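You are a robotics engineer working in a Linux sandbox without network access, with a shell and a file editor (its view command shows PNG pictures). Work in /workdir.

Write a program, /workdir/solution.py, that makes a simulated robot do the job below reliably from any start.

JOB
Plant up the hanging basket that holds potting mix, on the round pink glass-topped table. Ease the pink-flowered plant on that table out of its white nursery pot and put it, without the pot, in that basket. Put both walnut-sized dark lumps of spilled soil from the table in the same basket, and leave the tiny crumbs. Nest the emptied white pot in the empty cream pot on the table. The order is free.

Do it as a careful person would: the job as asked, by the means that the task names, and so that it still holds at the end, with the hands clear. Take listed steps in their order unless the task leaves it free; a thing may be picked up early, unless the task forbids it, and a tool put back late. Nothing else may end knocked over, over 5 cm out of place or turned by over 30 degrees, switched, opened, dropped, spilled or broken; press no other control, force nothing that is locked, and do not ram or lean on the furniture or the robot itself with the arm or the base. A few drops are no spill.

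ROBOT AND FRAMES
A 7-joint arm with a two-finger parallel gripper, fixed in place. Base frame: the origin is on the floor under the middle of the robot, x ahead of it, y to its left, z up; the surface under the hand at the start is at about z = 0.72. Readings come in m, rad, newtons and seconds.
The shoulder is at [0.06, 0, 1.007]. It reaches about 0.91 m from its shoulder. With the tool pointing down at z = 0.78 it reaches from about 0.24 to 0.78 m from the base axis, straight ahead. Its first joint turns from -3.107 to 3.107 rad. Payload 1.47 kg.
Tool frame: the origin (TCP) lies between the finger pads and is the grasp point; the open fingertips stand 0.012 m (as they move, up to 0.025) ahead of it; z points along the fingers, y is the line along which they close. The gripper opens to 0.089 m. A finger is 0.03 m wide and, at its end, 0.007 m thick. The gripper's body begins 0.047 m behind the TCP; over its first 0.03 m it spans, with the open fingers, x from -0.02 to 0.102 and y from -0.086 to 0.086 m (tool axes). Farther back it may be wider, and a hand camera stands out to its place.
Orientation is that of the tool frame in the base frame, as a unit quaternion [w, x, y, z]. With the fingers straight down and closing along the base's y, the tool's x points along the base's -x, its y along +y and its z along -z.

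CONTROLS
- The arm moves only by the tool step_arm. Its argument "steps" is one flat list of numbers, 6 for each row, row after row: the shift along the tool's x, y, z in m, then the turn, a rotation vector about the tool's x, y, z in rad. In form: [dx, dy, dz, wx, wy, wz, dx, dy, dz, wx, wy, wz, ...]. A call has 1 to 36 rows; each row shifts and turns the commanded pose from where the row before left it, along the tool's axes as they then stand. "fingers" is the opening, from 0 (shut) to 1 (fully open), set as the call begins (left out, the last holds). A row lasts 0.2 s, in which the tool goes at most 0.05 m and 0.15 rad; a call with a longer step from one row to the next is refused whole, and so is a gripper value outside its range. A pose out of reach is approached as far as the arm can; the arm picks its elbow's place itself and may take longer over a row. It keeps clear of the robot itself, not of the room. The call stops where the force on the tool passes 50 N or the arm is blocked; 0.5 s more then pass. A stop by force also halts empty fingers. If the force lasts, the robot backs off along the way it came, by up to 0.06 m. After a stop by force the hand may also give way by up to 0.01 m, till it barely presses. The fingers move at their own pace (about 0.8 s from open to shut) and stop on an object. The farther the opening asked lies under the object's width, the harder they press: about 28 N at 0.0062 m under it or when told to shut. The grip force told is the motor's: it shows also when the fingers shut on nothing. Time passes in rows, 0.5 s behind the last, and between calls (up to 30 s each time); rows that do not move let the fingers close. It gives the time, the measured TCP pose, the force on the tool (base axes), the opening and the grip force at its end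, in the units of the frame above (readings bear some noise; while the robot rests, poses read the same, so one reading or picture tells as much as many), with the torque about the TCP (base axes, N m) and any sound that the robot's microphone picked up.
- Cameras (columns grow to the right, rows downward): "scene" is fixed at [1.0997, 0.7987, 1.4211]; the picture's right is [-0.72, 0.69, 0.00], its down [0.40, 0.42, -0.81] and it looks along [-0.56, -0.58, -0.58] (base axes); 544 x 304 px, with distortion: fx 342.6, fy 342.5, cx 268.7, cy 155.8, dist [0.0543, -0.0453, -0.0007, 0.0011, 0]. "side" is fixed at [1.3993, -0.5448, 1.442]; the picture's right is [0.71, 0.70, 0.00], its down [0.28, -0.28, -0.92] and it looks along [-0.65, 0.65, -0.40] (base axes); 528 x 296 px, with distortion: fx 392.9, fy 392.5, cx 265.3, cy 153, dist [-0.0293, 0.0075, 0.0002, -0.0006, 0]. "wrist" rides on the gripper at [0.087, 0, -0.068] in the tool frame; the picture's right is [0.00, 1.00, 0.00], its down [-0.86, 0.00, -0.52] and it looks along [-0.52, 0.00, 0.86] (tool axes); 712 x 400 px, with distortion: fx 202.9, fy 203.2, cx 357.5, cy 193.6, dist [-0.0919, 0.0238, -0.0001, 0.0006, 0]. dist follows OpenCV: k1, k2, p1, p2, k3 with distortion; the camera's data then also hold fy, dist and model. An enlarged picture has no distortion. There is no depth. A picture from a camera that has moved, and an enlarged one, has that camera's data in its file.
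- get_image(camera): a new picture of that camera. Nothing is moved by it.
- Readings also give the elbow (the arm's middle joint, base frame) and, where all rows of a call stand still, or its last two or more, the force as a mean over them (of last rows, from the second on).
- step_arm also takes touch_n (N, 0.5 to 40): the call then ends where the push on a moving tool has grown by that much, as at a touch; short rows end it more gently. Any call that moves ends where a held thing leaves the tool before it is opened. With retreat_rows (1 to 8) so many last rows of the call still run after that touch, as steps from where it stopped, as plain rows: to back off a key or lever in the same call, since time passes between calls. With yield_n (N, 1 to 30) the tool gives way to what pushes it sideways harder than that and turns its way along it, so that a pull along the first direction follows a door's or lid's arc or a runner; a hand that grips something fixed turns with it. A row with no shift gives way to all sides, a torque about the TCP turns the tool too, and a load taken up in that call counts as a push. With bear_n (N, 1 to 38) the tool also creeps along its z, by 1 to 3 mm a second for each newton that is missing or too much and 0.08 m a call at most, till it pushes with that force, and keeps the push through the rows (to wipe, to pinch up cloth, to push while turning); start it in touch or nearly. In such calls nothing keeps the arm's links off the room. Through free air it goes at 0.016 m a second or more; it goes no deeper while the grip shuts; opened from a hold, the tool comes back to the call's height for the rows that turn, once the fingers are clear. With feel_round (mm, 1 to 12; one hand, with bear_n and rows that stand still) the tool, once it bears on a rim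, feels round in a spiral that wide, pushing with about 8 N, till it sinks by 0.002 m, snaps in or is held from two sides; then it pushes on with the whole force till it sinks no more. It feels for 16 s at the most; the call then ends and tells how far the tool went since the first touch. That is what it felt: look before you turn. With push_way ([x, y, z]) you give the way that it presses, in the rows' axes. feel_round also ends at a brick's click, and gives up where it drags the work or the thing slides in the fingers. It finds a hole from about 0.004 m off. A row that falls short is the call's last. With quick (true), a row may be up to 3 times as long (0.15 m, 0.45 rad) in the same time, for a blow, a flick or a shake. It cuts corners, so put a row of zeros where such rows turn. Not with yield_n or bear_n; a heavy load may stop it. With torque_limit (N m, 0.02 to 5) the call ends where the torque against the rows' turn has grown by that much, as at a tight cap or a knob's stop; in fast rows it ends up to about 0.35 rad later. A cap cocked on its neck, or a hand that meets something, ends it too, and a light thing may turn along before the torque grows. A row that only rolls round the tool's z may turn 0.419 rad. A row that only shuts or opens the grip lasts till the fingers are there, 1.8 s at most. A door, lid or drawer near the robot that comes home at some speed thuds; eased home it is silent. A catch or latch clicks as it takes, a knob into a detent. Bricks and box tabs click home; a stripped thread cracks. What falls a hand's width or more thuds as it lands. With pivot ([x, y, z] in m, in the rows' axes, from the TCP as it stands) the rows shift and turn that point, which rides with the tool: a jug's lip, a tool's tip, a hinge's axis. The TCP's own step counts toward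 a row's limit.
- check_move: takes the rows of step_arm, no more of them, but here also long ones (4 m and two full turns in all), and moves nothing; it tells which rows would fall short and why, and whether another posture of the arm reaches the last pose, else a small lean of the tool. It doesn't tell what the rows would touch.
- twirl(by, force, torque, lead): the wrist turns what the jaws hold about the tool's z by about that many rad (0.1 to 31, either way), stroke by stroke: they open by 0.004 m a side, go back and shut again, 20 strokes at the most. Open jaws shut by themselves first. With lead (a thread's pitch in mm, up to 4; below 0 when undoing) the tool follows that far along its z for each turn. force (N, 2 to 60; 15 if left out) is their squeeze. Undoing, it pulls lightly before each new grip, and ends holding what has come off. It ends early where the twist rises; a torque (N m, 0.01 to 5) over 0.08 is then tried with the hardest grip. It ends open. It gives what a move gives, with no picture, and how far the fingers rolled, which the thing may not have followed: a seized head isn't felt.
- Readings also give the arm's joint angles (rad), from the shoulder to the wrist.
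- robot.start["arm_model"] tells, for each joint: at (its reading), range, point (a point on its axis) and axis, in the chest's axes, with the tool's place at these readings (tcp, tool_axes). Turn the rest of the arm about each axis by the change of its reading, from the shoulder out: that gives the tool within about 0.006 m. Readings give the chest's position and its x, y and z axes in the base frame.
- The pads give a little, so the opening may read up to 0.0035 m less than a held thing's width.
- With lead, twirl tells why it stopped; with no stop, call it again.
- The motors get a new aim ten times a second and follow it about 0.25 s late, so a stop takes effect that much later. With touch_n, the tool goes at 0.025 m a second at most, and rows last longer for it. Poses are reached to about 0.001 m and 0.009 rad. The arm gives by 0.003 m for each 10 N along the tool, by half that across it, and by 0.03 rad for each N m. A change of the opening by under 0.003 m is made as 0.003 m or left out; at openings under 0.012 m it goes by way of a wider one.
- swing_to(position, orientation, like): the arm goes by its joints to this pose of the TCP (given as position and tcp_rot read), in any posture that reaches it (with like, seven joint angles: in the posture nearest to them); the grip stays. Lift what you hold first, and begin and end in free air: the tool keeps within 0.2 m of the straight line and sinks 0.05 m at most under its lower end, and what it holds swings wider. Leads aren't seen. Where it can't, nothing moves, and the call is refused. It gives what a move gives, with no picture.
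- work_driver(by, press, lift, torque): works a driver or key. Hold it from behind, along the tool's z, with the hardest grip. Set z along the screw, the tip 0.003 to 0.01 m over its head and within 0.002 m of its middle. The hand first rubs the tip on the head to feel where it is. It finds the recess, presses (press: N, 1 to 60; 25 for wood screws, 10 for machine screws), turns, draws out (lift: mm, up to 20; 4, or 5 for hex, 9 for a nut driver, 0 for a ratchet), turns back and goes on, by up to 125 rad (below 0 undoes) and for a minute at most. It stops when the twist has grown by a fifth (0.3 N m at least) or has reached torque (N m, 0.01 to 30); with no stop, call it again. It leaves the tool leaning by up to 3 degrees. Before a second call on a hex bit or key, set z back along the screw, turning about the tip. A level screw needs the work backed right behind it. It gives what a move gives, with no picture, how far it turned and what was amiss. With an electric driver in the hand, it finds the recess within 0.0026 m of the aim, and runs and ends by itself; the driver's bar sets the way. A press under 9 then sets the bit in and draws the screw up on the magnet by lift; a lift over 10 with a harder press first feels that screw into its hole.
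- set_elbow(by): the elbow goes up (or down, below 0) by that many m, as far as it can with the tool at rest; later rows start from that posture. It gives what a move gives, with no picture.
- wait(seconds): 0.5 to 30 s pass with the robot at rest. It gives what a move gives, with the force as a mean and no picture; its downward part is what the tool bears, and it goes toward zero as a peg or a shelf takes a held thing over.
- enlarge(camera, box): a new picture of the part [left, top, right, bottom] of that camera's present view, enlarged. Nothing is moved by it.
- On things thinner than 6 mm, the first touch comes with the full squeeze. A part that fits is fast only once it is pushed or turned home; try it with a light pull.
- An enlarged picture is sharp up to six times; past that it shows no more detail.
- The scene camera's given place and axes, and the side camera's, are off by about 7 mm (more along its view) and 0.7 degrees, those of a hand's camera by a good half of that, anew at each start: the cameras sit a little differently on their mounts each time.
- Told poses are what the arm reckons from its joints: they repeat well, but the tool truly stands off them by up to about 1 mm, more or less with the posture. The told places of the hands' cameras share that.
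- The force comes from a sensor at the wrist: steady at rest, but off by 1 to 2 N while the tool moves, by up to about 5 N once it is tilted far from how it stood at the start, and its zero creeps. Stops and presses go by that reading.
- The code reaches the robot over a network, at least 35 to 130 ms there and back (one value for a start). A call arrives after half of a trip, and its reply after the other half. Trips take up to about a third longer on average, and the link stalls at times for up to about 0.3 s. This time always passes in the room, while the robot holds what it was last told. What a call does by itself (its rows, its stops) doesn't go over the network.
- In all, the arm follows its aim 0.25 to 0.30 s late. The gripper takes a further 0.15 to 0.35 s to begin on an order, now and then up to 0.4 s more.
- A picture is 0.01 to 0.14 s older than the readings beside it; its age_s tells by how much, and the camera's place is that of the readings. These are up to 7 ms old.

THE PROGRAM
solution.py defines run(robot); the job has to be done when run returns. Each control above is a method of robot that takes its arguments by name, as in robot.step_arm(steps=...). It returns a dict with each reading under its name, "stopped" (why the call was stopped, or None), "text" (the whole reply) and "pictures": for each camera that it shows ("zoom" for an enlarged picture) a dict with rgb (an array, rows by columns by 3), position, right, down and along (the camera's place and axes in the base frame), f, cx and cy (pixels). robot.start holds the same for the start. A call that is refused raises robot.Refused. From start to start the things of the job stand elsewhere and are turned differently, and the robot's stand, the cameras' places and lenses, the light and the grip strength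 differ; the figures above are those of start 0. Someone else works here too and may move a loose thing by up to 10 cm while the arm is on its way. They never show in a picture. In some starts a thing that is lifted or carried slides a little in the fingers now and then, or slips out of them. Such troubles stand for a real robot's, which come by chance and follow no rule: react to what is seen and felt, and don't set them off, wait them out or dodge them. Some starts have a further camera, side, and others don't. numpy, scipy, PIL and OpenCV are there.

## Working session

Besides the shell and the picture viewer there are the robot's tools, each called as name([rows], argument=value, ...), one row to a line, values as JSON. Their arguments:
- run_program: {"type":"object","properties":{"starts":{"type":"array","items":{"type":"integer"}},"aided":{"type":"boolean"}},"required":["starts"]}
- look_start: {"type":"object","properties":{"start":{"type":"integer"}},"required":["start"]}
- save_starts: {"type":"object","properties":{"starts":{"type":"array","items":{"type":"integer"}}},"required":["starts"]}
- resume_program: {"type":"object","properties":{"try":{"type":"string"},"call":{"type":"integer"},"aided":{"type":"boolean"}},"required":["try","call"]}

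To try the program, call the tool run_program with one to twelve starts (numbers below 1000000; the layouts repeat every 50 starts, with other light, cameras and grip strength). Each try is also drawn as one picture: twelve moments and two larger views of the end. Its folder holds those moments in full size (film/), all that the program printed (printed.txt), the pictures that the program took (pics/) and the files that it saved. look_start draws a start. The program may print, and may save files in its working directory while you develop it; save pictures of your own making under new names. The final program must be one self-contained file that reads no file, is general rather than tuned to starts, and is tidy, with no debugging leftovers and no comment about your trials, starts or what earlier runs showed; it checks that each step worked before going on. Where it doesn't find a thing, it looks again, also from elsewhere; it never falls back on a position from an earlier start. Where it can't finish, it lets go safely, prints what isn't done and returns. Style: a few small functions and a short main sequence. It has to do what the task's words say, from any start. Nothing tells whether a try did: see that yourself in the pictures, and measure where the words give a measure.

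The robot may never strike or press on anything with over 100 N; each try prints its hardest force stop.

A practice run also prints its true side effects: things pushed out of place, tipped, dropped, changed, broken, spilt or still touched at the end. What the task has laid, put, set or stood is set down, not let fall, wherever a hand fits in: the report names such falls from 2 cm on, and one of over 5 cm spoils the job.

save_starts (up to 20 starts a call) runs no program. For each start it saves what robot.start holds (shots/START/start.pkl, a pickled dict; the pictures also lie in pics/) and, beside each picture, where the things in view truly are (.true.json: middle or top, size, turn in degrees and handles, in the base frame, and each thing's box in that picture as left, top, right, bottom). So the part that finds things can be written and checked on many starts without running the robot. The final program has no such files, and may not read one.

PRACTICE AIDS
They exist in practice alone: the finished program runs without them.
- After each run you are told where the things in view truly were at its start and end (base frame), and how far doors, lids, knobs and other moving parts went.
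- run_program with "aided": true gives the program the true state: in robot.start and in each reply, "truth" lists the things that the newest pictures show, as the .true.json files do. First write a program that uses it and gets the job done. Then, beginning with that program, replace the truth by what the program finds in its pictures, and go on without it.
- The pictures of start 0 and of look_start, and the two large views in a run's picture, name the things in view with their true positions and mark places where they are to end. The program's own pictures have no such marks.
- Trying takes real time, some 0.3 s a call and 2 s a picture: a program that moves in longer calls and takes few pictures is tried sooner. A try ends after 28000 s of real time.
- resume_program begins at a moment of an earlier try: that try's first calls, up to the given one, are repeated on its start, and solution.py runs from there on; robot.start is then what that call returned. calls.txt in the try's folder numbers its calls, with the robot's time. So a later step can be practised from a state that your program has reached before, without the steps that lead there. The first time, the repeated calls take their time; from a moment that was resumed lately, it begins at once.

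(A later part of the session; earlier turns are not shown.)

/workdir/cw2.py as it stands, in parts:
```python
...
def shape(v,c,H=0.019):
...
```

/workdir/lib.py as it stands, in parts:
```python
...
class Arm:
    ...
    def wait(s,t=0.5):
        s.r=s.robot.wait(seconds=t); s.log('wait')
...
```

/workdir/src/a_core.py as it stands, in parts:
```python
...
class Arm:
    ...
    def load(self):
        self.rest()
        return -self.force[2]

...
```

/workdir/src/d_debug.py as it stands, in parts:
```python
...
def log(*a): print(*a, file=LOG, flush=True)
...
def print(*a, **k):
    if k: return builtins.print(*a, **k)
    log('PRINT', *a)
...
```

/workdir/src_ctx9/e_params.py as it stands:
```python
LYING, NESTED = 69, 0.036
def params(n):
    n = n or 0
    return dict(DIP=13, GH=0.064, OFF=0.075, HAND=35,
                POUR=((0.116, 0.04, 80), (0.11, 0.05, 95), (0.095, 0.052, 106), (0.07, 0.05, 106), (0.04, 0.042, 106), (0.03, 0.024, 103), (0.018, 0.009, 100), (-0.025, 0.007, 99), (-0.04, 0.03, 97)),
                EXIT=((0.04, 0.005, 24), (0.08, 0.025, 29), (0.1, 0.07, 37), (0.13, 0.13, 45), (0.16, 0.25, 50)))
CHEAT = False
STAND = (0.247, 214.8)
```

```bash
cd /workdir; cat src/b_view.py; cat src/d_debug.py src/e_params.py src/p8.py
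```

```text
# ---------------------------------------------------------------- pictures

def solid(*circles):
    """Points on circles (radius, height) about a thing's axis; their hull is its shape."""
    return np.array([radius * heading(angle) + height * UP
                     for radius, height in circles for angle in range(0, 360, 12)])


POT = solid((POT_FOOT, 0), (POT_RIM, POT_HEIGHT))
BALL = solid((BALL_FOOT + 0.002, 0.001), (BALL_TOP, BALL_HEIGHT - 0.002))
LEAVES = solid((0.11, 0.135), (0.115, 0.18), (0.07, 0.235))
CLOD = solid((0.012, -0.012), (0.018, -0.005), (0.018, 0.005), (0.012, 0.012))
BASKET = solid((0.11, 0), (0.165, 0.08), (BASKET_RIM, BASKET_HEIGHT))


def placed(shape, foot, axes=np.eye(3)):
    return foot + shape @ axes.T


def ramp(values, middle, softness):
    return np.clip((values - middle) / softness, -1, 1)


def hand_parts(width):
    """Corner points, in the tool frame, of the parts of the hand that its camera sees."""
    y, tip = width / 2, 0.027 - 0.012 * (width / OPEN) ** 2
    boxes = [((y - 0.003, y + 0.013), (-0.03, tip)), ((y - 0.008, y + 0.034), (-0.07, tip - 0.038)),
             ((0, 0.08), (-0.08, -0.042))]
    return [np.array([(x, side * y, z) for x in (-0.02, 0.019) for y in ys for z in zs])
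            for ys, zs in boxes for side in (1, -1)]


class View:
    """A picture with its camera. Its colours are kept as brightness, redness and yellowness."""

    def __init__(self, picture):
        self.origin = np.array(picture["position"])
        self.axes = np.array([picture["right"], picture["down"], picture["along"]])
        self.focal = np.array([picture["f"], picture.get("fy", picture["f"])])
        self.centre = np.array([picture["cx"], picture["cy"]])
        self.distortion = np.array(picture.get("dist", np.zeros(5)))
        self.size = picture["rgb"].shape[:2]
        r, g, b = np.log(cv2.GaussianBlur(picture["rgb"].astype(np.float32), (0, 0), 1.2) + 8).transpose(2, 0, 1)
        self.colours = np.array([(r + g + b) / 3, r - g, g - b])
        self.pink = (r - g > 0.35) & (g - b < -0.08)

    def pixels(self, points):
        local = (points - self.origin) @ self.axes.T
        xy = local[..., :2] / np.maximum(local[..., 2:], 0.002)
        r2 = np.minimum((xy ** 2).sum(axis=-1, keepdims=True), ((self.centre / self.focal) ** 2).sum())
        k1, k2 = self.distortion[:2]
        return np.clip(self.centre + self.focal * xy * (1 + k1 * r2 + k2 * r2 ** 2), -9000, 9000)

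    def sample(self, image, points):
        return cv2.remap(image.astype(np.float32), self.pixels(points).astype(np.float32), None, cv2.INTER_LINEAR)

    def outline(self, points):
        """The window of the picture that the hull of the points lies in, and its mask there."""
        hull = cv2.convexHull(np.round(16 * self.pixels(points)).astype(np.int32))[:, 0]
        low = np.clip(hull.min(axis=0) // 16, 0, np.array(self.size[::-1]) - 1)
        high = np.clip(hull.max(axis=0) // 16 + 2, low + 1, self.size[::-1])
        mask = cv2.fillConvexPoly(np.zeros((high - low)[::-1], np.uint8), hull - 16 * low, 1, shift=4)
        return (slice(low[1], high[1]), slice(low[0], high[0])), mask.astype(bool)

    def region(self, hulls):
        covered = np.zeros(self.size, bool)
        for window, mask in map(self.outline, hulls):
            covered[window] |= mask
        return covered

    def classify(self, table, hand):
        """Maps of how much each pixel speaks for (1) or against (-1) pots, soil, leaves and basket."""
        camera = np.array([[self.focal[0], 0, self.centre[0]], [0, self.focal[1], self.centre[1]], [0, 0, 1]])
        grid = np.indices(self.size)[::-1].reshape(2, -1).T.astype(float)
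        xy = cv2.undistortPoints(grid[:, None], camera, self.distortion)[:, 0]
        rays = (np.c_[xy, np.ones(len(xy))] @ self.axes).reshape(*self.size, 3)
        ground = self.origin + rays * (TABLE - self.origin[2]) / np.minimum(rays[..., 2:], -1e-3)
        reach = np.linalg.norm(ground - table, axis=2)
        free = ~self.region(hand)
        bright, red, yellow = self.colours
        grey = free & (reach < GLASS) & (np.abs(red - 0.06) < 0.15) & (np.abs(yellow) < 0.1)
        grey = grey if grey.sum() > 200 else free
        glass = grey & (np.abs(bright - np.percentile(bright[grey], 35)) < 0.25)
        bright, red, yellow = self.colours - np.median(self.colours[:, glass], axis=1)[:, None, None]
        green = (red < -0.12) & (yellow > 0.12)
        flowers = self.pink & (np.abs(reach - TABLE_RIM) > 0.03)
        plain = free & (cv2.dilate((green | flowers).astype(np.uint8), np.ones((3, 3))) == 0)
        pale = np.maximum(ramp(bright, 0.5, 0.2), np.minimum(ramp(bright, 0.1, 0.1), ramp(yellow, 0.1, 0.03)))
        floor = (reach > TABLE_RIM) & (yellow < 0.08) & (pale > 0)
        dull = (cv2.morphologyEx(bright, cv2.MORPH_OPEN, np.ones((9, 9))) < 0.55)
        self.maps = {
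            "pot": np.where(self.pink, -1, pale) * (plain & ~floor),
            "clod": np.where(dull, ramp(yellow, 0.04, 0.025), -1) * (plain & (reach < TABLE_RIM + 0.02)),
            "ball": np.where(dull, np.minimum(ramp(yellow, 0.06, 0.03), ramp(red, 0, 0.03)), -1) * (plain & (bright > -0.5)),
            "leaves": np.where(green | flowers & (reach < GLASS), 1, -0.4 * ~self.pink) * free,
            "basket": np.where(bright < -0.3, 0, np.minimum(ramp(yellow, 0.1, 0.05), ramp(red, 0.06, 0.04))) * plain}
        return self


class Evidence:
    """What some views say about one kind of thing, with other known things blanked out."""

    def __init__(self, views, kind, others=()):
        self.layers = [(view, view.maps[kind] * ~view.region(others)) for view in views]

    def votes(self, points):
        """The votes inside the outline of the points, and how many pixels that outline holds."""
        total, area = 0.0, 1
        for view, image in self.layers:
            window, mask = view.outline(points)
            total, area = total + image[window][mask].sum(), area + mask.sum()
        return total, area

    def score(self, points):
        return self.votes(points)[0]

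    def share(self, points):
        return np.divide(*self.votes(points))


def climb(score, guesses, steps):
    """From the best of the guesses, step uphill with ever shorter steps."""
    best = np.array(max(guesses, key=score), float)
    value, steps = score(best), np.diag(steps)
    moves = [a + b for a in (*steps, *-steps) for b in (0 * a, *steps, *-steps) if a @ b == 0]
    for scale in 0.5 ** np.arange(5):
        for _ in range(20):
            top, move = max(((score(best + scale * move), move) for move in moves), key=lambda pair: pair[0])
            if top <= value:
                break
            value, best = top, best + scale * move
    return best


def places_around(middle, radius, step):
    span = np.arange(-int(radius / step), int(radius / step) + 1) * step
    return [(middle[0] + x, middle[1] + y) for x in span for y in span if np.hypot(x, y) <= radius]


def flat_grid(middle, radius, step, z):
    span = np.arange(-radius, radius, step)
    x, y = np.meshgrid(middle[0] + span, middle[1] + span)
    return np.dstack([x, y, np.full_like(x, z)])


def ring_mean(image, inner, outer, step):
    """At each cell of a flat grid, the mean of the image over a ring round it."""
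    span = np.arange(-int(outer / step), int(outer / step) + 1) * step
    distance = np.hypot(*np.meshgrid(span, span))
    ring = (inner <= distance) & (distance < outer)
    return cv2.filter2D(image, -1, ring / ring.sum())


def find_table(views):
    """The middle of the pink ring, and the share of the ring that was seen."""
    grid = flat_grid((0, 0), 1.2, 0.004, TABLE)
    pink = sum(view.sample(view.pink, grid) for view in views) / len(views)
    fit = sum(sign * ring_mean(pink, TABLE_RIM + a, TABLE_RIM + b, 0.004)
              for sign, a, b in ((1, -0.012, 0.012), (-0.5, -0.04, -0.02), (-0.5, 0.02, 0.04)))
    return grid[np.unravel_index(fit.argmax(), fit.shape)], fit.max()


def find_upright(evidence, shape, middle, radius, z=TABLE):
    """The foot of the best fitting upright thing near the middle, and how well it fills its outline."""
    def points(place):
        return placed(shape, at_height(place, z))

    place = climb(lambda place: evidence.score(points(place)), places_around(middle, radius, 0.02), (0.008, 0.008))
    return at_height(place, z), evidence.share(points(place))


def find_clods(evidence, table):
    """The places of walnut-sized brown patches with bare glass round them, the clearest first."""
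    grid = flat_grid(table, TABLE_RIM + 0.04, 0.002, TABLE + 0.015)
    layers = [view.sample(image, grid) for view, image in evidence.layers]
    say = np.maximum(sum(np.abs(layer) for layer in layers), 1)
    brown = sum(layers) / say
    inside = ring_mean(brown, 0, 0.015, 0.002)
    around = ring_mean(brown, 0.03, 0.04, 0.002)
    fit = np.where((inside > 0.45) & (around < -0.15), inside - around, 0)
    fit[np.linalg.norm(grid[..., :2] - table[:2], axis=2) > TABLE_RIM] = 0
    clods = []
    while fit.max() > 1:
        peak = grid[np.unravel_index(fit.argmax(), fit.shape)]
        distance = np.linalg.norm(grid - peak, axis=2)
        clods.append(grid[(distance < 0.027) & (brown > 0)].mean(axis=0))
        fit[distance < 0.032] = 0
    return clods


def clod_spread(view, clod):
    """The second moments of a lump's outline, from an enlarged view from above."""
    grid = flat_grid(clod, 0.05, 0.0007, clod[2])
    distance, yellow = np.linalg.norm(grid - clod, axis=2), view.sample(view.colours[2], grid)
    edge = (np.median(yellow[distance < 0.012]) + np.median(yellow[np.abs(distance - 0.04) < 0.005])) / 2
    brown = cv2.morphologyEx(((yellow > edge) & (distance < 0.033)).astype(np.uint8), cv2.MORPH_OPEN, np.ones((4, 4)))
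    if brown.sum() < 200:
        raise Setback("the lump is no longer there")
    filled = cv2.fillConvexPoly(brown, cv2.convexHull(cv2.findNonZero(brown)), 1)
    return np.cov(grid[filled > 0][:, :2].T)


def find_lying(evidence, shape, tilt, middle, radius, azimuths=range(0, 360, 30)):
    """Foot and axes of the best fitting thing that lies tipped on the edge of its foot."""
    edge, height = np.hypot(*shape[0, :2]), shape[-1, 2]

    def pose(x, y, azimuth):
        axes = leaning(azimuth, tilt)
        return at_height((x, y) - height / 2 * axes[:2, 2], TABLE + edge * np.sin(np.radians(tilt))), axes

    def score(values):
        return evidence.score(placed(shape, *pose(*values)))

    places = places_around(middle, radius, 0.025)
    fits = [climb(score, [(*place, azimuth) for place in places], (0.008, 0.008, 8)) for azimuth in azimuths]
    foot, axes = pose(*max(fits, key=score))
    return foot, axes, evidence.share(placed(shape, foot, axes))


def find_branch(evidence, foot, axes):
    """The angle of the trailing branch round the lying plant, from the top towards its left."""
    def fullness(angle):
        side = turn(UP, -angle) @ [-0.1, 0, 0]
        return evidence.share(placed(side + solid((0.03, 0.05), (0.03, 0.085)), foot, axes))

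    angles = np.arange(-120, 121, 5)
    shares = np.convolve([fullness(angle) for angle in angles], np.ones(5) / 5, "same")
    return angles[shares.argmax()]


LOG = open('log.txt', 'w')
np.set_printoptions(precision=3, suppress=True, linewidth=200)
def log(*a): print(*a, file=LOG, flush=True)
SHORT = {'pink calibrachoa plant': 'pl', 'pink calibrachoa nursery pot': 'pot', 'spare nursery pot': 'cr', 'planted hanging basket': 'bk', 'soil clod': 'cl', 'plant food jar': 'jar', 'plant label': 'lab'}
KEYS = {'stopped', 'text', 'time_s', 'position', 'tcp_rot', 'ft_force', 'wrist_torque', 'grip_width', 'finger_force', 'joint angles', 'elbow', 'chest position', 'chest axes', 'pictures', 'arm_model', 'truth', 'taken'}
class Spy:
    def __init__(s, robot):
        s.robot = robot; s.start = dict(robot.start); s.start.setdefault('arm_model', None); s.last = robot.start; s.Refused = robot.Refused; s.seen = {}; s.n = 0
    def __getattr__(s, name):
        def call(**k):
            r = s.last = getattr(s.robot, name)(**k); s.n += 1; ch = []
            for t in r.get('truth', []):
                if t['name'] in SHORT:
                    key = SHORT[t['name']] + ('%d' % (t['size'][0] * 1000) if t['name'] == 'soil clod' else '')
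                    v = np.r_[t['centre'], t['tilt'] / 1000, t['yaw'] / 3000]
                    if key not in s.seen or np.abs(v - s.seen[key]).max() > 0.0025:
                        s.seen[key] = v; ch.append('%s(%d %d %d t%d y%d)' % (key, *np.round(v[:3] * 1000), t['tilt'], t['yaw']))
            sh = [t for t in r.get('truth', []) if t['name'] == 'pink calibrachoa shoots']
            bent = sorted(int(t['now']) for t in sh if abs(t['now']) > 11)
            if bent: ch.append('sh%s' % bent)
            ch += ['%s=%s' % (k, str(r[k])[:60]) for k in r if k not in KEYS and not k.startswith('joints allow') and 'times' not in k and k != 'mean force' and not k.startswith('stopped')]
            if 'position' in r:
                log(s.n, '(%d %d %d)' % tuple(np.round(np.array(r['position']) * 1000)), 'F%.0f,%.0f,%.0f' % tuple(r['ft_force']), 'w%.1f/%.0f' % (r['grip_width'] * 1000, r['finger_force']), 'j %.1f %.1f %.1f' % tuple(np.array(r['joint angles'])[[0, 2, 6]]), (r['stopped'] or '')[8:44], *[r[k] for k in r if 'sound' in k], *ch)
            elif ch: log(s.n, name, *ch)
            return r
        return call
import pickle, sys, builtins
TRUE = {}
def true_ball(T):
    pl = [t for t in T if t['name'] == 'pink calibrachoa plant']; sh = [t for t in T if t['name'] == 'pink calibrachoa shoots']
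    if not pl or len(sh) < 4: return None
    c = np.array(pl[0]['centre']); ax = [np.array(t['axis']) for t in sh]
    A = unit(max((np.cross(x, y) for x in ax for y in ax), key=np.linalg.norm)); A *= np.sign(A @ (np.array(sh[0]['pivot']) - c))
    t = min(sh, key=lambda t: (np.array(t['centre']) - c) @ A); d = np.array(t['pivot']) - c
    e = unit(np.cross(t['axis'], A)); br = turn(A, 20) @ (e * np.sign(e @ d)); top = unit(UP - A * A[2] + 1e-9)
    return c, A, np.degrees(np.arctan2(br @ np.cross(top, A), br @ top))
def mm(v): return '(%s)' % ' '.join('%.0f' % (x * 1000) for x in v)
def instrument():
    view = Job.view
    def view2(job):
        v = view(job); r = job.robot.last; job.count = getattr(job, 'count', 0) + 1; T = r.get('truth', [])
        for n in {t['name'] for t in T}: TRUE[n] = [t for t in T if t['name'] == n]
        if true_ball(T): TRUE['ball'] = true_ball(T)
        who = sys._getframe(1).f_code.co_name
        if who == 'look': who = getattr(sys._getframe(1).f_locals['see'], '__name__', 'x').strip('<>')
        pickle.dump(dict(tag=who, pic=r['pictures']['wrist'], truth=T, p=job.arm.p, R=job.arm.R, width=job.arm.width, table=job.table, basket=job.basket, pots=dict(job.pots), plant=job.plant), open('snap%02d_%s.pkl' % (job.count, who), 'wb'))
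        return v
    Job.view = view2
    def err(name, p): return mm(min((p[:2] - t['centre'][:2] for t in TRUE[name]), key=np.linalg.norm)) if name in TRUE else mm(p)
    POTS = dict(white='pink calibrachoa nursery pot', cream='spare nursery pot')
    shares = []
    for fn in ('find_upright', 'find_lying', 'find_table'):
        def wrap(f):
            def g(*a, **k):
                r = f(*a, **k); shares.append('%.2f' % r[-1]); return r
            return g
        globals()[fn] = wrap(globals()[fn])
    def told(name, text):
        f = getattr(Job, name)
        def g(job, *a, **k):
            r = f(job, *a, **k)
            try: t = text(job, *a)
            except Exception as e: t = ''
            log('SEE', name[4:], 'ok' if r else 'NO', t, *shares); shares.clear(); return r
        g.__name__ = name; setattr(Job, name, g)
    told('see_table', lambda j, v: 'T' + mm(j.table[:2]) + ' B' + err('planted hanging basket', j.basket) + ' ahead %.0f' % j.ahead)
    told('see_pot', lambda j, v, n, *a: n + err(POTS[n], j.pots[n]))
    told('see_clods', lambda j, v: ' '.join(err('soil clod', c) for c in j.clods))
    def ball(j, v):
        f, ax = j.plant
        if 'ball' not in TRUE: return mm(f) + ' az %.0f branch %.0f' % (azimuth_of(ax[:, 2]), j.branch)
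        c, A, b = TRUE['ball']; t = mm(f + 0.0525 * ax[:, 2] - c) + ' daz %.0f tilt %.0f branch %.0f/%.0f' % (wrapped(azimuth_of(ax[:, 2]) - azimuth_of(A)), np.degrees(np.arccos(A[2])), j.branch, b)
        if CHEAT: j.branch = b
        return t
    told('see_ball', ball); told('see_planted', lambda j, v: '')
    for fn in PHASES:
        def wrap(f, fn=fn):
            def g(*a, **k):
                log('PHASE', fn); return f(*a, **k)
            g.__name__ = fn; return g
        if fn in globals(): globals()[fn] = wrap(globals()[fn])
    cw = clod_spread
    def cw2(v, c):
        S = cw(v, c); e, V = np.linalg.eigh(S); t = min(TRUE.get('soil clod', [dict(centre=c, yaw=0, size=[0], tilt=0)]), key=lambda t: apart(t['centre'], c))
        pickle.dump(dict(zoom=SPY.last['pictures']['zoom'], clod=c, truth=t), open('zoom%03d.pkl' % SPY.n, 'wb'))
        log('SEE cl%.0f %.0fx%.0f a%.0f' % (t['size'][0] * 1000, *(4000 * np.sqrt(e)), wrapped(2 * (azimuth_of(V[:, 1]) - t['yaw'] - 12)) / 2)); return S
    globals()['clod_spread'] = cw2
    bw = best_way
    def bw2(arm, ways, width, obstacles, *a):
        poses = bw(arm, ways, width, obstacles, *a); g = clearance(poses, width, obstacles)
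        log('SEE' if g < 0.005 else 'way', 'gap %.0f' % (g * 1000), sys._getframe(1).f_code.co_name); return poses
    globals()['best_way'] = bw2
    grip = Arm.grip
    def grip2(arm, w):
        grip(arm, w); who = sys._getframe(1).f_code.co_name
        if who in ('close_on_clod', 'grasp_ball') and (arm.squeeze > 0.7 or SPY.last['stopped']): log('SEE g%.1f:%.1f/%.0f%s' % (w * 1000, arm.width * 1000, arm.squeeze, 'L' if SPY.last['stopped'] else ''))
    Arm.grip = grip2
PHASES = ('grasp_clod', 'carry_clod', 'grasp_potted', 'pour', 'stand_pot', 'right_pot', 'pinch_pot', 'grasp_ball', 'bed_in', 'stand_clear', 'roll_plant')
def print(*a, **k):
    if k: return builtins.print(*a, **k)
    log('PRINT', *a)
def run(robot):
    global NO
    NO = STARTS.get((round(robot.start['position'][0], 3), round(robot.start['position'][1], 3)))
    globals().update(params(NO)); log('START', NO, list(robot.start['pictures'])); instrument()
    global SPY; SPY = Spy(robot)
    try: globals().get('probe', main)(SPY)
    except Exception as e:
        import traceback; log('EXC', traceback.format_exc()[-700:]); builtins.print('EXC', repr(e)[:90])
    if 'ball' in TRUE: log('END tilt %.0f' % np.degrees(np.arccos(TRUE['ball'][1][2])), np.round(TRUE['ball'][1], 2))
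STARTS= {(0.338, 0.413): 0, (0.377, 0.272): 1, (0.359, -0.105): 2, (0.373, 0.01): 3, (0.213, 0.411): 4, (0.387, 0.055): 5, (0.391, -0.043): 6, (0.364, 0.018): 7, (0.366, 0.139): 8, (0.294, 0.126): 9, (0.291, 0.36): 10, (0.336, 0.415): 11, (0.44, 0.185): 12, (0.335, 0.143): 13, (0.417, 0.25): 14, (0.354, -0.101): 15, (0.39, -0.028): 16, (0.38, -0.043): 17, (0.361, 0.152): 18, (0.383, -0.08): 19, (0.397, 0.253): 20, (0.303, 0.103): 21, (0.381, 0.075): 22, (0.313, 0.215): 23, (0.185, 0.307): 24, (0.374, 0.273): 25, (0.394, 0.033): 26, (0.346, 0.406): 27, (0.251, 0.441): 28, (0.388, 0.005): 29, (0.368, 0.31): 30, (0.188, 0.413): 31, (0.352, 0.267): 32, (0.377, 0.105): 33, (0.377, 0.378): 34, (0.383, -0.083): 35, (0.216, 0.423): 36, (0.12, 0.447): 37, (0.384, 0.079): 38, (0.372, 0.121): 39, (0.22, 0.411): 40, (0.474, 0.246): 41, (0.249, 0.333): 42, (0.438, 0.176): 43, (0.344, 0.246): 44, (0.356, 0.398): 45, (0.409, 0.051): 46, (0.383, -0.021): 47, (0.36, 0.155): 48, (0.372, 0.275): 49}
ST0={'arm_model': {'at': [0.97564, 0.08762, 0.00279, 1.50901, -0.00105, 1.54601, -2.16386], 'range': [[-3.05433, 3.05433], [-2.02458, 2.05949], [-3.05433, 3.05433], [-0.05236, 3.15905], [-3.05433, 3.05433], [-1.65806, 3.10669], [-3.05433, 3.05433]], 'point': [[0.06, 0.0, 0.0], [0.06, 0.0, 0.0], [0.0744, 0.0212, 0.2919], [0.1036, 0.0646, 0.2873], [0.2959, 0.3503, 0.3559], [0.2959, 0.3503, 0.3559], [0.3383, 0.4132, 0.2589]], 'axis': [[0.0, 0.0, 1.0], [-0.8281, 0.5606, 0.0], [0.049, 0.0724, 0.9962], [-0.8296, 0.5583, 0.0002], [0.5582, 0.8293, -0.0258], [-0.8296, 0.5583, -0.0008], [0.0002, -0.0012, -1.0]], 'slides': [False, False, False, False, False, False, False], 'tcp': [0.3383, 0.413, 0.1091], 'tool_axes': [[-1.0, -0.0006, -0.0002], [-0.0006, 1.0, -0.0012], [0.0002, -0.0012, -1.0]]}, 'chest position':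 [-0.0001, -0.0, 1.0069], 'position': [0.3382, 0.4131, 1.116], 'tcp_rot': [0.0, -0.001, 1.0, -0.001]}

_K = Kinematics
def Kinematics(start): return _K(start if start['time_s'] == 0 else ST0)
def params(n):
    n = n or 0
    return dict(DIP=13, GH=0.064, OFF=(0.075, 0.09, 0.105)[n % 3], HAND=35,
                POUR=((0.116, 0.04, 80), (0.11, 0.05, 95), (0.095, 0.052, 106), (0.07, 0.05, 106), (0.04, 0.042, 106), (0.03, 0.024, 103), (0.018, 0.009, 100), (-0.025, 0.007, 99), (-0.04, 0.03, 97)),
                EXIT=((0.04, 0.005, 24), (0.08, 0.025, 29), (0.1, 0.07, 37), (0.13, 0.13, 45), (0.16, 0.25, 50)))
CHEAT = False
STAND = (0.247, 214.8)
def probe(robot):
    r0 = robot.robot; rng = np.random.default_rng(1); W = 38.0
    def S(r): return '%s%.1f/%.0f' % ('L' if r['stopped'] else '', r['grip_width'] * 1000, r['finger_force'])
    def close(asked, gap):
        t0 = r0.step_arm(steps=[0.0] * 6, fingers=min(1, (asked + gap) / 89.0))['time_s']
        a = r0.step_arm(steps=[0.0] * 6, fingers=asked / 89.0); b = r0.wait(seconds=0.5); c = r0.wait(seconds=1.0)
        return a, b, c, a['time_s'] - t0
    for k in range(110):
        under = rng.choice([0.6, 1.0, 1.4, 1.8]) if k < 70 else rng.choice([1.8, 2.3, 2.8, 3.4]); gap = rng.choice([5, 16]); asked = W - under
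        a, b, c, t = close(asked, gap)
        new = c['grip_width'] * 1000 + c['finger_force'] / 6; F = c['finger_force']; odd = abs(a['grip_width'] - c['grip_width']) > 0.0009 or abs(b['grip_width'] - c['grip_width']) > 0.0009 or a['finger_force'] > F + 2.5
        log('SEQ', 'W%.1f u%.1f g%d t%.1f' % (W, under, gap, t), S(a), S(b), S(c), 'ODD' * bool(odd), 'DENT' * bool(new < W - 0.9))
        if F > 1.3: W = new if new < W - 0.9 else 0.75 * W + 0.25 * new
        elif under > 0.9:
            while F < 1.5 and asked > 18:
                asked -= 0.7; a, b, c, t = close(asked, 16); F = c['finger_force']
            W = c['grip_width'] * 1000 + F / 6; log('SEQ refound %.1f' % W, S(a), S(c))
        if W < 22: break
```

```bash
cd /workdir; for r in 092 093 094; do echo == $r; grep -h "^SEQ" runs/${r}_*/log.txt | cut -c5-90 | head -45; done
```

```text
== 092
['stopped', 'text', 'every row is in reach', 'pictures']
== 093
39 1.6s 38.8/0 38.8/0 38.8/0 | 1.5s 39.2/0 39.2/0 39.2/0 | 1.8s 38.4/0 38.4/0 38.4/0 |
38 1.3s 38.0/0 38.0/1 38.0/0 | 1.6s 38.4/0 38.4/0 38.4/0 | 1.7s 38.0/0 38.0/1 38.0/1 |
37 1.3s 37.6/2 37.6/2 37.6/1 | 1.5s 38.0/2 38.0/2 38.0/1 | 1.7s 37.2/4 37.2/4 37.2/4 |
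36 1.5s 37.2/4 37.2/3 37.2/3 | 1.5s 37.2/4 37.2/4 37.2/4 | 1.8s 37.2/4 37.2/4 37.2/5 |
35 1.4s 43.6/2 37.2/5 37.2/4 | 1.5s 36.0/9 36.4/3 36.4/3 | 1.7s 32.4/18 34.8/0 34.8/0 
34 1.3s 34.0/0 34.0/0 34.0/0 | 1.5s 33.6/0 33.6/0 33.6/0 | 1.8s 33.6/0 33.6/0 33.6/0 |
32 1.4s 32.8/2 32.8/2 32.8/2 | 1.0s 33.6/2 34.8/0 32.4/0 | 1.2s 32.4/0 32.4/0 32.4/0 |
== 094
W38.0 u1.0 g16 t1.2 37.6/1 38.0/1 38.0/1  
refound 33.1 32.8/2 32.8/2
W33.1 u1.8 g16 t1.2 32.4/7 31.6/0 31.6/0 ODD DENT
refound 29.5 29.2/2 29.2/2
W29.5 u0.6 g5 t1.2 29.2/1 29.2/1 29.2/1  
W29.5 u1.8 g16 t2.0 L28.0/0 28.0/0 28.0/0  DENT
refound 26.7 26.4/2 26.4/2
W26.7 u0.6 g5 t1.2 26.8/1 26.8/1 26.8/1  
W26.7 u1.8 g5 t1.2 26.0/3 26.0/3 26.0/3  
W26.6 u1.0 g16 t1.2 25.2/22 25.6/0 25.6/0 ODD DENT
refound 25.1 24.8/1 24.8/2
W25.1 u1.0 g5 t1.2 24.8/3 24.8/2 24.8/2  
W25.1 u1.4 g16 t1.2 24.8/3 24.8/2 24.8/2  
W25.1 u0.6 g5 t1.2 24.8/1 24.8/1 24.8/1  
W25.1 u1.8 g16 t2.2 L28.0/2 23.2/1 23.2/1 ODD DENT
refound 23.5 23.2/2 23.2/2
W23.5 u1.8 g16 t2.1 L24.4/2 21.6/1 21.6/1 ODD DENT
refound 18.9 18.0/15 18.4/3
```

```bash
cd /workdir; for d in runs/090_* runs/091_*; do echo -n "${d#runs/}: "; grep -h "^SEE \(g[0-9]\|cl[0-9]\)" $d/log.txt | cut -c5- | paste -sd' ' | cut -c1-420; done; cat src/p6.py src/p7.py | cut -c1-200; ls runs | tail -42 | paste -sd' '
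```

```text
090_start14: cl41 40x45 a-18 g32.3:33.6/2 g29.8:33.2/5 cl49 47x51 a-8 cl49 47x51 a-6 cl49 47x52 a-4 cl49 47x51 a-4 cl49 47x51 a-5 cl49 47x51 a-5 cl49 47x50 a-4 cl49 48x51 a-3
090_start15: cl41 39x44 a-4 g34.0:35.2/10 g31.5:34.0/8 cl49 46x52 a-6 g34.5:36.4/9
090_start16: cl41 40x44 a7 g35.0:36.4/2 g32.5:36.1/6 cl41 32x41 a-3 g24.8:26.0/2 cl41 31x41 a-6 g24.8:26.0/2 cl41 31x42 a-4 cl41 29x42 a-17 g24.4:26.3/3 cl49 47x52 a49 cl49 47x52 a47 cl49 46x54 a50 cl49 47x53 a45
090_start17: cl41 39x43 a-5 cl49 46x50 a-13 g34.0:38.4/10 cl41 39x43 a-9 g34.2:36.0/4 g79.8:80.2/2 g76.6:80.2/15
090_start18: cl41 38x42 a-6 g34.0:37.1/6 cl49 46x48 a-18 g34.4:37.4/6 g79.8:81.1/17 g79.8:85.4/18
090_start19: cl41 39x43 a-12 g34.4:35.2/3 g31.9:34.4/8 cl49 45x52 a-15 g34.4:37.6/12 cl49 45x52 a-14 g34.1:38.4/13 g79.8:85.6/22 g79.8:83.2/16
091_start14: cl41 40x45 a-14 cl41 39x45 a-14 g33.1:34.4/1 g30.1:34.0/6 cl49 47x52 a-3 g35.7:41.2/10
091_start15: cl41 39x44 a-3 g32.1:33.6/3 cl49 46x51 a-4 g34.4:36.8/10 cl49 44x51 a-10 g33.7:35.6/6 cl49 42x52 a-10 g33.1:34.8/4
091_start16: cl41 40x45 a10 g32.9:36.1/5 cl49 46x53 a50 g34.4:40.9/14 g79.8:82.9/6 g76.6:82.9/20
091_start20: cl41 39x42 a-4 g32.2:36.1/8 cl49 45x51 a-13 g35.0:36.7/5
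091_start21: cl41 38x42 a-10 g31.2:35.6/10 cl49 44x49 a-3 g33.9:38.1/10 g79.8:84.0/16
091_start22: cl41 38x43 a-11 g31.7:35.1/11 cl41 37x42 a-7 g29.8:34.1/11 cl41 36x42 a-7 g28.6:33.3/12 cl41 35x42 a-6 g28.0:32.8/12 cl41 34x42 a-6 g26.8:32.0/12 cl41 34x43 a-8 g26.7:32.0/13 cl41 33x43 a-7 g26.2:31.7/13 cl41 33x43 a-7 g26.0:31.7/13 cl41 34x42 a-5 g26.2:31.2/13
def probe(robot):
    job = Job(robot); arm = job.arm; rng = np.random.default_rng(NO)
    job.look(job.see_table, job.table, 0.15)
    def clods(): return TRUE['soil clod']
    def shot(c):
        v = job.view(); pic = robot.last['pictures']['wrist']; u = v.pixels(np.array(c)); h = 0.06 * 203 / np.linalg.norm(c - v.origin)
        z = robot.enlarge(camera='wrist', box=[int(max(0, u[0] - h)), int(max(0, u[1] - h)), int(min(711, u[0] + h)), int(min(399, u[1] + h))])['pictures']['zoom']
        return v, dict(pic=pic, zoom=z, p=arm.p, R=arm.R, width=arm.width)
    def ask(w):
        r = robot.step_arm(steps=[0.0] * 6, fingers=w / OPEN); arm.read(r); S = [(arm.width * 1000, arm.squeeze)]; arm.rest(); S.append((arm.width * 1000, arm.squeeze))
        odd = bool(r['stopped']) or np.ptp(S, axis=0).max() > 1.3
        return '%.1f:' % (w * 1000) + ('ODD' + 'L' * bool(r['stopped']) + ','.join('%.1f/%.0f' % s for s in S) if odd else '%.1f/%.0f' % S[0])
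    n = 0; top_force = (12, 14, 16, 18)[NO % 4]
    for size in sorted(t['size'][0] for t in clods()):
        for k in range(5):
            for _ in range(2):
                t = [t for t in clods() if t['size'][0] == size]
                if t: t = t[0]; break
                job.look(lambda v: True, job.table, 0.15)
            clod = at_height(t['centre'], TABLE + 0.015); want = rng.uniform(0, 180) if k % 2 else t['yaw'] + rng.uniform(-25, 25)
            def way(azimuth, pitch):
                reach = 0.024 * np.cos(np.radians(pitch)) + 0.013 * np.sin(np.radians(abs(pitch)))
                return backed_off(at_height(clod, TABLE + 0.004 + reach), tool(azimuth, pitch), (0.2, 0.15, 0.12, 0.09, 0.06, 0.03, 0))
            ways = [(abs(pitch) / 4 + abs(wrapped(2 * (azimuth - want))) / 40, way(azimuth, pitch)) for azimuth in range(0, 360, 10) for pitch in range(-40, 41, 8)]
            top, far, *_, hover, _, (place, R) = best_way(arm, ways, 0.066, job.obstacles(), 0.014)
            arm.travel(*top, 0.066); arm.go(*far); _, a = shot(clod); arm.go(*hover); v, b = shot(clod)
            t = [t for t in clods() if t['size'][0] == size][0]
            evidence = Evidence([v], "clod", job.hulls()); seen = [c for c in find_clods(evidence, job.table) if apart(c, clod) < 0.014]
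            if not seen: log('SEQ gone'); arm.go(*top); continue
            place = at_height(seen[0], place[2]); arm.go(place - 0.045 * R[:, 2], R); arm.go(place, R, step=0.005, touch_n=3)
            est = clod_width(evidence, seen[0], R[:, 1]); w = est - 0.005; out = []
            for _ in range(5):
                out.append(ask(w))
                if arm.squeeze > 4.5: break
                arm.grip(w + 0.02); w -= 0.003 if arm.squeeze > 0.8 else 0.0045
            n += 1; pickle.dump(dict(far=a, near=b, truth=t, asked=w, got=arm.width, force=arm.squeeze, est=est, seen=seen[0], table=job.table, hulls=job.hulls(), out=out), open('clod%02d.pkl' % n, 'w
            if k == 4:
                w0 = w
                while arm.squeeze < top_force - 1 and w > w0 - 0.008:
                    arm.grip(w + 0.025); w -= 0.0012; out.append(ask(w))
                arm.grip(w + 0.025); out.append('back ' + ask(w0))
            log('SEQ cl%.0f rel%.0f p%.0f est%.1f' % (size * 1000, wrapped(2 * (t['yaw'] - azimuth_of(-R[:, 0]))) / 2, np.degrees(np.arccos(-R[2, 2])), est * 1000), *out)
            arm.grip(0.06); arm.go(*top); job.view()
def probe(robot):
    arm = Arm(robot); rng = np.random.default_rng(3); asked = 34.0; out = []
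    def S(r): arm.read(r); return '%s%.1f/%.0f' % ('L' if r['stopped'] else '', arm.width * 1000, arm.squeeze)
    for k in range(60):
        W0 = rng.uniform(55, 89); arm.grip(W0 / 1000)
        arm.go(at_height(arm.p, robot.start['position'][2]))
        t0 = robot.last['time_s']; r = robot.step_arm(steps=[0.0003 * (-1) ** k, 0, 0, 0, 0, 0], fingers=asked / 1000 / OPEN)
        a = S(r); b = S(robot.wait(seconds=0.5)); c = S(robot.wait(seconds=0.5))
        log('SEQ W%.0f a%.1f t%.2f' % (W0, asked, r['time_s'] - t0), a, b, c)
        if arm.squeeze < 4.5: asked -= 1.0
070_start4 071_start5 071_start6 072_start5 072_start6 072_start7 073_start5 074_start5 075_start5 076_start5 077_start5 078_start5 079_start5 080_start5 081_start5 082_start8 082_start9 083_start9 084_start9 085_start10 085_start11 085_start12 085_start13 086_start12 087_start12 088_start13 089_start13 090_start14 090_start15 090_start16 090_start17 090_start18 090_start19 091_start14 091_start15 091_start16 091_start20 091_start21 091_start22 092_start15 093_start15 094_start15
```

```bash
cd /workdir; cat > src/p8.py <<'E'
def probe(robot):
    r0 = robot.robot; rng = np.random.default_rng(2); W = 38.0; sg = [1]
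    def S(r): return '%s%.1f/%.0f' % ('L' if r['stopped'] else '', r['grip_width'] * 1000, r['finger_force'])
    def close(asked, gap, mode):
        t0 = r0.step_arm(steps=[0.0] * 6, fingers=min(1, (asked + gap) / 89.0))['time_s']; sg[0] *= -1
        R = [r0.step_arm(steps=[0.0005 * sg[0] * mode] + [0.0] * 5, fingers=asked / 89.0)] + [r0.wait(seconds=0.5) for _ in range(4)]
        return R, R[0]['time_s'] - t0
    for k in range(60):
        under = rng.choice([1.8, 2.4]); gap = 16; asked = W - under; mode = 1 if k < 12 else k % 2
        R, t = close(asked, gap, mode); c = R[-1]
        new = c['grip_width'] * 1000 + c['finger_force'] / 5; F = c['finger_force']
        log('SEQ', 'm%d W%.1f a%.1f t%.1f' % (mode, W, asked, t), *map(S, R), 'Fz%.1f' % c['ft_force'][2], 'DENT' * bool(new < W - 0.9))
        if F > 1.3: W = new if new < W - 0.9 else 0.75 * W + 0.25 * new
        else:
            while F < 1.3 and asked > 18:
                asked -= 0.6; R, t = close(asked, 5, 1); c = R[-1]; F = c['finger_force']
            W = c['grip_width'] * 1000 + F / 5
        if W < 21: break
E
./b.sh a_core.py b_view.py c_task.py e_params.py d_debug.py p8.py; sed -n 20,40p runs/091_start15/log.txt | cut -c1-140
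```

```text
18 (642 150 1070) F-0,-0,0 w88.8/0 j 0.3 -0.0 1.9 
19 (642 150 1070) F0,-0,-0 w88.8/0 j 0.3 -0.0 1.9 
SEE cl41 39x44 a-3
way gap 16 grasp_clod
22 (654 88 1070) F-0,0,-0 w88.8/0 j 0.2 -0.0 1.4 
23 (670 90 1048) F0,-0,-0 w62.0/0 j 0.2 -0.0 1.4 
24 (670 91 806) F0,-0,0 w62.0/0 j 0.2 -0.0 1.4 
25 (670 91 807) F-0,-0,-0 w62.0/0 j 0.2 -0.0 1.4 
27 (670 91 747) F0,-0,0 w62.0/0 j 0.2 -0.0 1.4 
28 (669 91 747) F0,-0,0 w33.6/3 j 0.2 -0.0 1.4 
SEE g32.1:33.6/3
PHASE carry_clod
way gap 18 carry_clod
SEE gap 1 carry_clod
29 (670 91 930) F0,-0,-0 w33.6/5 j 0.2 -0.0 1.4  cl41(669 93 915 t2 y101)
30 (590 494 879) F0,-0,-0 w33.6/5 j 0.7 0.1 1.2  cl41(591 495 864 t9 y156)
31 (591 494 847) F0,-1,0 w33.6/4 j 0.7 0.1 1.2 in row 10: the force on the tool cha cl41(591 495 832 t9 y156)
32 (591 494 847) F0,-0,0 w33.6/5 j 0.7 0.1 1.2 
33 (591 494 837) F0,-1,1 w33.6/5 j 0.7 0.1 1.2 in row 5: the force on the tool chan cl41(592 494 822 t9 y156)
34 (591 494 837) F0,-1,0 w33.6/5 j 0.7 0.1 1.2 
35 (590 495 837) F0,-1,1 w43.6/0 j 0.7 0.1 1.2  cl41(606 484 800 t67 y148)
```

resume_program(try="091_start15", call=27, aided=false)

```text
start 15: the program ran to its end; ended at 259 s after 198 calls; force stops 0; side effects: soil clod broken; soil clod is still touched; picture: runs/095_start15/film.png
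truly, at the start (base frame, m): pink calibrachoa plant middle [0.413, 0.229, 0.776], turned -45.0 degrees; planted hanging basket middle [0.679, 0.45, 0.798], turned -35.0 degrees; soil clod middle [0.463, 0.059, 0.736], turned -144.0 degrees; soil clod middle [0.668, 0.093, 0.732], turned 101.0 degrees; pink calibrachoa nursery pot middle [0.413, 0.229, 0.781], turned -165.0 degrees; spare nursery pot middle [0.561, 0.154, 0.781], turned 48.0 degrees; pink calibrachoa shoots middle [0.419, 0.167, 0.896], turned to 0.1 degrees (shut 0.0, open -50.0); pink calibrachoa shoots middle [0.473, 0.225, 0.904], turned to 0.1 degrees (shut 0.0, open -50.0); pink calibrachoa shoots middle [0.343, 0.237, 0.874], turned to 0.2 degrees (shut 0.0, open -50.0); pink calibrachoa shoots middle [0.411, 0.292, 0.901], turned to 0.2 degrees (shut 0.0, open -50.0)
truly, at the end (base frame, m): pink calibrachoa plant middle [0.413, 0.229, 0.776], turned -45.0 degrees; planted hanging basket middle [0.679, 0.45, 0.798], turned -35.0 degrees; soil clod middle [0.463, 0.059, 0.736], turned -144.0 degrees; soil clod middle [0.669, 0.092, 0.732], turned 103.0 degrees; pink calibrachoa nursery pot middle [0.413, 0.229, 0.781], turned -165.0 degrees; spare nursery pot middle [0.561, 0.154, 0.781], turned 48.0 degrees; pink calibrachoa shoots middle [0.473, 0.225, 0.904], turned to 0.1 degrees (shut 0.0, open -50.0); pink calibrachoa shoots middle [0.419, 0.167, 0.896], turned to 0.1 degrees (shut 0.0, open -50.0); pink calibrachoa shoots middle [0.411, 0.292, 0.901], turned to 0.2 degrees (shut 0.0, open -50.0); pink calibrachoa shoots middle [0.343, 0.237, 0.874], turned to 0.2 degrees (shut 0.0, open -50.0); basket hanger cord middle [0.498, 0.462, 0.723]
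truly, parts that move: pink calibrachoa shoots turns from 0 (shut) to -50 (open) degrees: 0.1 at the start, 0.1 to 0.1 on the way, 0.1 at the end; pink calibrachoa shoots turns from 0 (shut) to -50 (open) degrees: 0.1 at the start, 0.1 to 0.1 on the way, 0.1 at the end; pink calibrachoa shoots turns from 0 (shut) to -50 (open) degrees: 0.2 at the start, 0.2 to 0.2 on the way, 0.2 at the end; pink calibrachoa shoots turns from 0 (shut) to -50 (open) degrees: 0.2 at the start, 0.2 to 0.2 on the way, 0.2 at the end
```

```bash
cd /workdir; grep -h "^SEQ" runs/095_*/log.txt | cut -c5-100 | head -45; head -12 runs/095_start15/calls.txt | cut -c1-200; sed -n 27,34p runs/095_start15/calls.txt | cut -c1-250
```

```text
m1 W38.0 a35.6 t1.2 36.8/7 35.6/0 35.6/0 35.6/0 35.6/0 Fz0.0 DENT
m1 W29.1 a27.3 t1.2 28.0/13 27.2/0 27.6/0 27.6/1 27.6/0 Fz-0.3 DENT
m1 W27.5 a25.7 t2.2 L28.4/2 25.2/0 25.2/0 25.2/0 25.2/0 Fz-0.3 DENT
m1 W25.1 a23.3 t1.2 23.6/12 23.6/0 23.6/0 23.6/0 23.6/0 Fz-0.1 DENT
m1 W23.2 a21.4 t1.2 21.2/24 21.6/0 21.6/0 21.6/0 21.6/0 Fz-0.2 DENT
m1 W21.2 a18.8 t1.2 20.4/4 20.4/4 20.4/4 20.4/4 20.4/4 Fz0.1 
m1 W21.2 a19.4 t1.2 20.8/3 20.8/3 20.8/3 20.8/3 20.8/3 Fz-0.1 
m1 W21.2 a19.4 t1.2 20.8/3 20.8/3 20.8/3 20.8/3 20.8/3 Fz-0.2 
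m1 W21.3 a19.5 t1.4 20.8/2 20.8/3 20.8/3 20.8/3 20.8/3 Fz-0.1 
m1 W21.3 a18.9 t1.2 20.4/6 20.4/6 20.4/5 20.4/6 20.4/5 Fz-0.1 
m1 W21.3 a18.9 t1.4 20.4/4 20.4/4 20.4/4 20.4/4 20.4/4 Fz-0.1 
m1 W21.3 a18.9 t1.6 20.4/6 20.4/5 20.4/6 20.4/6 20.4/6 Fz0.0 
m0 W21.3 a18.9 t1.2 20.4/3 20.4/4 20.4/4 20.4/3 20.4/4 Fz-0.1 
m1 W21.3 a19.5 t2.1 L28.4/0 19.6/1 19.6/1 19.6/0 19.6/1 Fz0.1 DENT
1 3.0 s swing_to
2 3.9 s step_arm
3 4.9 s wait
4 5.0 s get_image
5 9.3 s swing_to
6 10.2 s step_arm
7 11.2 s wait
8 11.3 s get_image
9 12.7 s swing_to
10 13.5 s step_arm
11 14.6 s wait
12 14.7 s get_image
27 34.3 s step_arm
28 35.5 s step_arm
29 36.7 s step_arm
30 37.8 s wait
31 38.9 s wait
32 40.0 s wait
33 41.0 s wait
34 42.3 s step_arm
```

```bash
cd /workdir; cat > src/p8.py <<'E'
def probe(robot):
    r0 = robot.robot; W = 38.0; sg = [1]; out = []
    def S(r): return '%s%.1f/%.0f' % ('L' if r['stopped'] else '', r['grip_width'] * 1000, r['finger_force'])
    def close(asked, gap, mode, film=False):
        t0 = r0.step_arm(steps=[0.0] * 6, fingers=min(1, (asked + gap) / 89.0))['time_s']; sg[0] *= -1
        R = [r0.step_arm(steps=[0.0005 * sg[0] * mode] + [0.0] * 5, fingers=asked / 89.0)]
        if film: out.append([r0.enlarge(camera='wrist', box=[297, 212, 417, 282])['pictures']['zoom']['rgb'] for _ in range(18)])
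        R += [r0.wait(seconds=0.5)]
        return R, R[0]['time_s'] - t0
    for k in range(7):
        under = 1.8; gap = 60; asked = W - under
        R, t = close(asked, gap, 1, True); c = R[-1]
        new = c['grip_width'] * 1000 + c['finger_force'] / 5; F = c['finger_force']
        log('SEQ', 'W%.1f a%.1f t%.1f +%.1f' % (W, asked, t, R[1]['time_s'] - R[0]['time_s']), *map(S, R), 'DENT' * bool(new < W - 0.9))
        if F > 1.3: W = new if new < W - 0.9 else 0.75 * W + 0.25 * new
        else:
            while F < 1.3 and asked > 18:
                asked -= 0.6; R, t = close(asked, 5, 1); c = R[-1]; F = c['finger_force']
                log('seq', '%.1f' % asked, *map(S, R))
            W = c['grip_width'] * 1000 + F / 5
        if W < 21: break
    np.save('film.npy', np.array(out))
E
./b.sh a_core.py b_view.py c_task.py e_params.py d_debug.py p8.py
```

```text
(no output)
```

resume_program(try="091_start15", call=27, aided=false)

```text
start 15: the program ran to its end; ended at 108 s after 174 calls; force stops 0; side effects: soil clod broken; soil clod is still touched; picture: runs/096_start15/film.png
truly, at the start (base frame, m): pink calibrachoa plant middle [0.413, 0.229, 0.776], turned -45.0 degrees; planted hanging basket middle [0.679, 0.45, 0.798], turned -35.0 degrees; soil clod middle [0.463, 0.059, 0.736], turned -144.0 degrees; soil clod middle [0.668, 0.093, 0.732], turned 101.0 degrees; pink calibrachoa nursery pot middle [0.413, 0.229, 0.781], turned -165.0 degrees; spare nursery pot middle [0.561, 0.154, 0.781], turned 48.0 degrees; pink calibrachoa shoots middle [0.419, 0.167, 0.896], turned to 0.1 degrees (shut 0.0, open -50.0); pink calibrachoa shoots middle [0.473, 0.225, 0.904], turned to 0.1 degrees (shut 0.0, open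 -50.0); pink calibrachoa shoots middle [0.343, 0.237, 0.874], turned to 0.2 degrees (shut 0.0, open -50.0); pink calibrachoa shoots middle [0.411, 0.292, 0.901], turned to 0.2 degrees (shut 0.0, open -50.0)
truly, at the end (base frame, m): pink calibrachoa plant middle [0.413, 0.229, 0.776], turned -45.0 degrees; planted hanging basket middle [0.679, 0.45, 0.798], turned -35.0 degrees; soil clod middle [0.463, 0.059, 0.736], turned -144.0 degrees; soil clod middle [0.669, 0.093, 0.732], turned 103.0 degrees; pink calibrachoa nursery pot middle [0.413, 0.229, 0.781], turned -165.0 degrees; spare nursery pot middle [0.561, 0.154, 0.781], turned 48.0 degrees; pink calibrachoa shoots middle [0.473, 0.225, 0.904], turned to 0.1 degrees (shut 0.0, open -50.0); pink calibrachoa shoots middle [0.419, 0.167, 0.896], turned to 0.1 degrees (shut 0.0, open -50.0); pink calibrachoa shoots middle [0.411, 0.292, 0.901], turned to 0.2 degrees (shut 0.0, open -50.0); pink calibrachoa shoots middle [0.343, 0.237, 0.874], turned to 0.2 degrees (shut 0.0, open -50.0); basket hanger cord middle [0.498, 0.462, 0.723]
truly, parts that move: pink calibrachoa shoots turns from 0 (shut) to -50 (open) degrees: 0.1 at the start, 0.1 to 0.1 on the way, 0.1 at the end; pink calibrachoa shoots turns from 0 (shut) to -50 (open) degrees: 0.1 at the start, 0.1 to 0.1 on the way, 0.1 at the end; pink calibrachoa shoots turns from 0 (shut) to -50 (open) degrees: 0.2 at the start, 0.2 to 0.2 on the way, 0.2 at the end; pink calibrachoa shoots turns from 0 (shut) to -50 (open) degrees: 0.2 at the start, 0.2 to 0.2 on the way, 0.2 at the end
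```

```bash
cd /workdir; grep -hi "^SEQ" runs/096_*/log.txt | cut -c5-100 | head -45; sed -n 28,50p runs/096_start15/calls.txt | cut -c1-12 | paste -sd' '; python3 -c "
import numpy as np
from PIL import Image
f=np.load('runs/096_start15/film.npy'); print(f.shape)
Image.fromarray(np.hstack([f[0,0],f[0,-1]])).resize((1000,int(f.shape[2]*1000/(2*f.shape[3])))).save('v/k0.png')"
```

```text
W38.0 a36.2 t1.6 +2.8 37.2/3 37.6/2 
W38.0 a36.2 t1.7 +2.7 37.2/4 37.2/4 
W38.0 a36.2 t1.4 +2.7 36.8/4 36.8/4 
W37.9 a36.1 t1.6 +2.9 36.8/4 36.8/4 
W37.9 a36.1 t2.3 +2.7 L45.6/0 35.6/0 DENT
35.5 35.6/0 35.6/0
34.9 34.8/0 34.8/0
34.3 34.8/0 34.8/0
33.7 34.0/0 34.0/0
33.1 33.6/1 33.6/1
32.5 33.2/2 33.2/2
W33.5 a31.7 t2.3 +2.7 L38.0/2 31.2/1 DENT
31.1 31.2/0 31.2/0
30.5 31.2/1 31.2/1
29.9 30.8/2 30.8/2
W31.2 a29.4 t1.6 +2.9 30.8/2 30.8/2 
28 35.5 s st 29 37.1 s st 30 37.2 s en 31 37.3 s en 32 37.4 s en 33 37.5 s en 34 37.6 s en 35 37.7 s en 36 37.8 s en 37 37.8 s en 38 37.9 s en 39 38.0 s en 40 38.1 s en 41 38.2 s en 42 38.3 s en 43 38.4 s en 44 38.5 s en 45 38.6 s en 46 38.7 s en 47 38.8 s en 48 39.9 s wa 49 41.5 s st 50 43.2 s st
(7, 18, 398, 712, 3)
```

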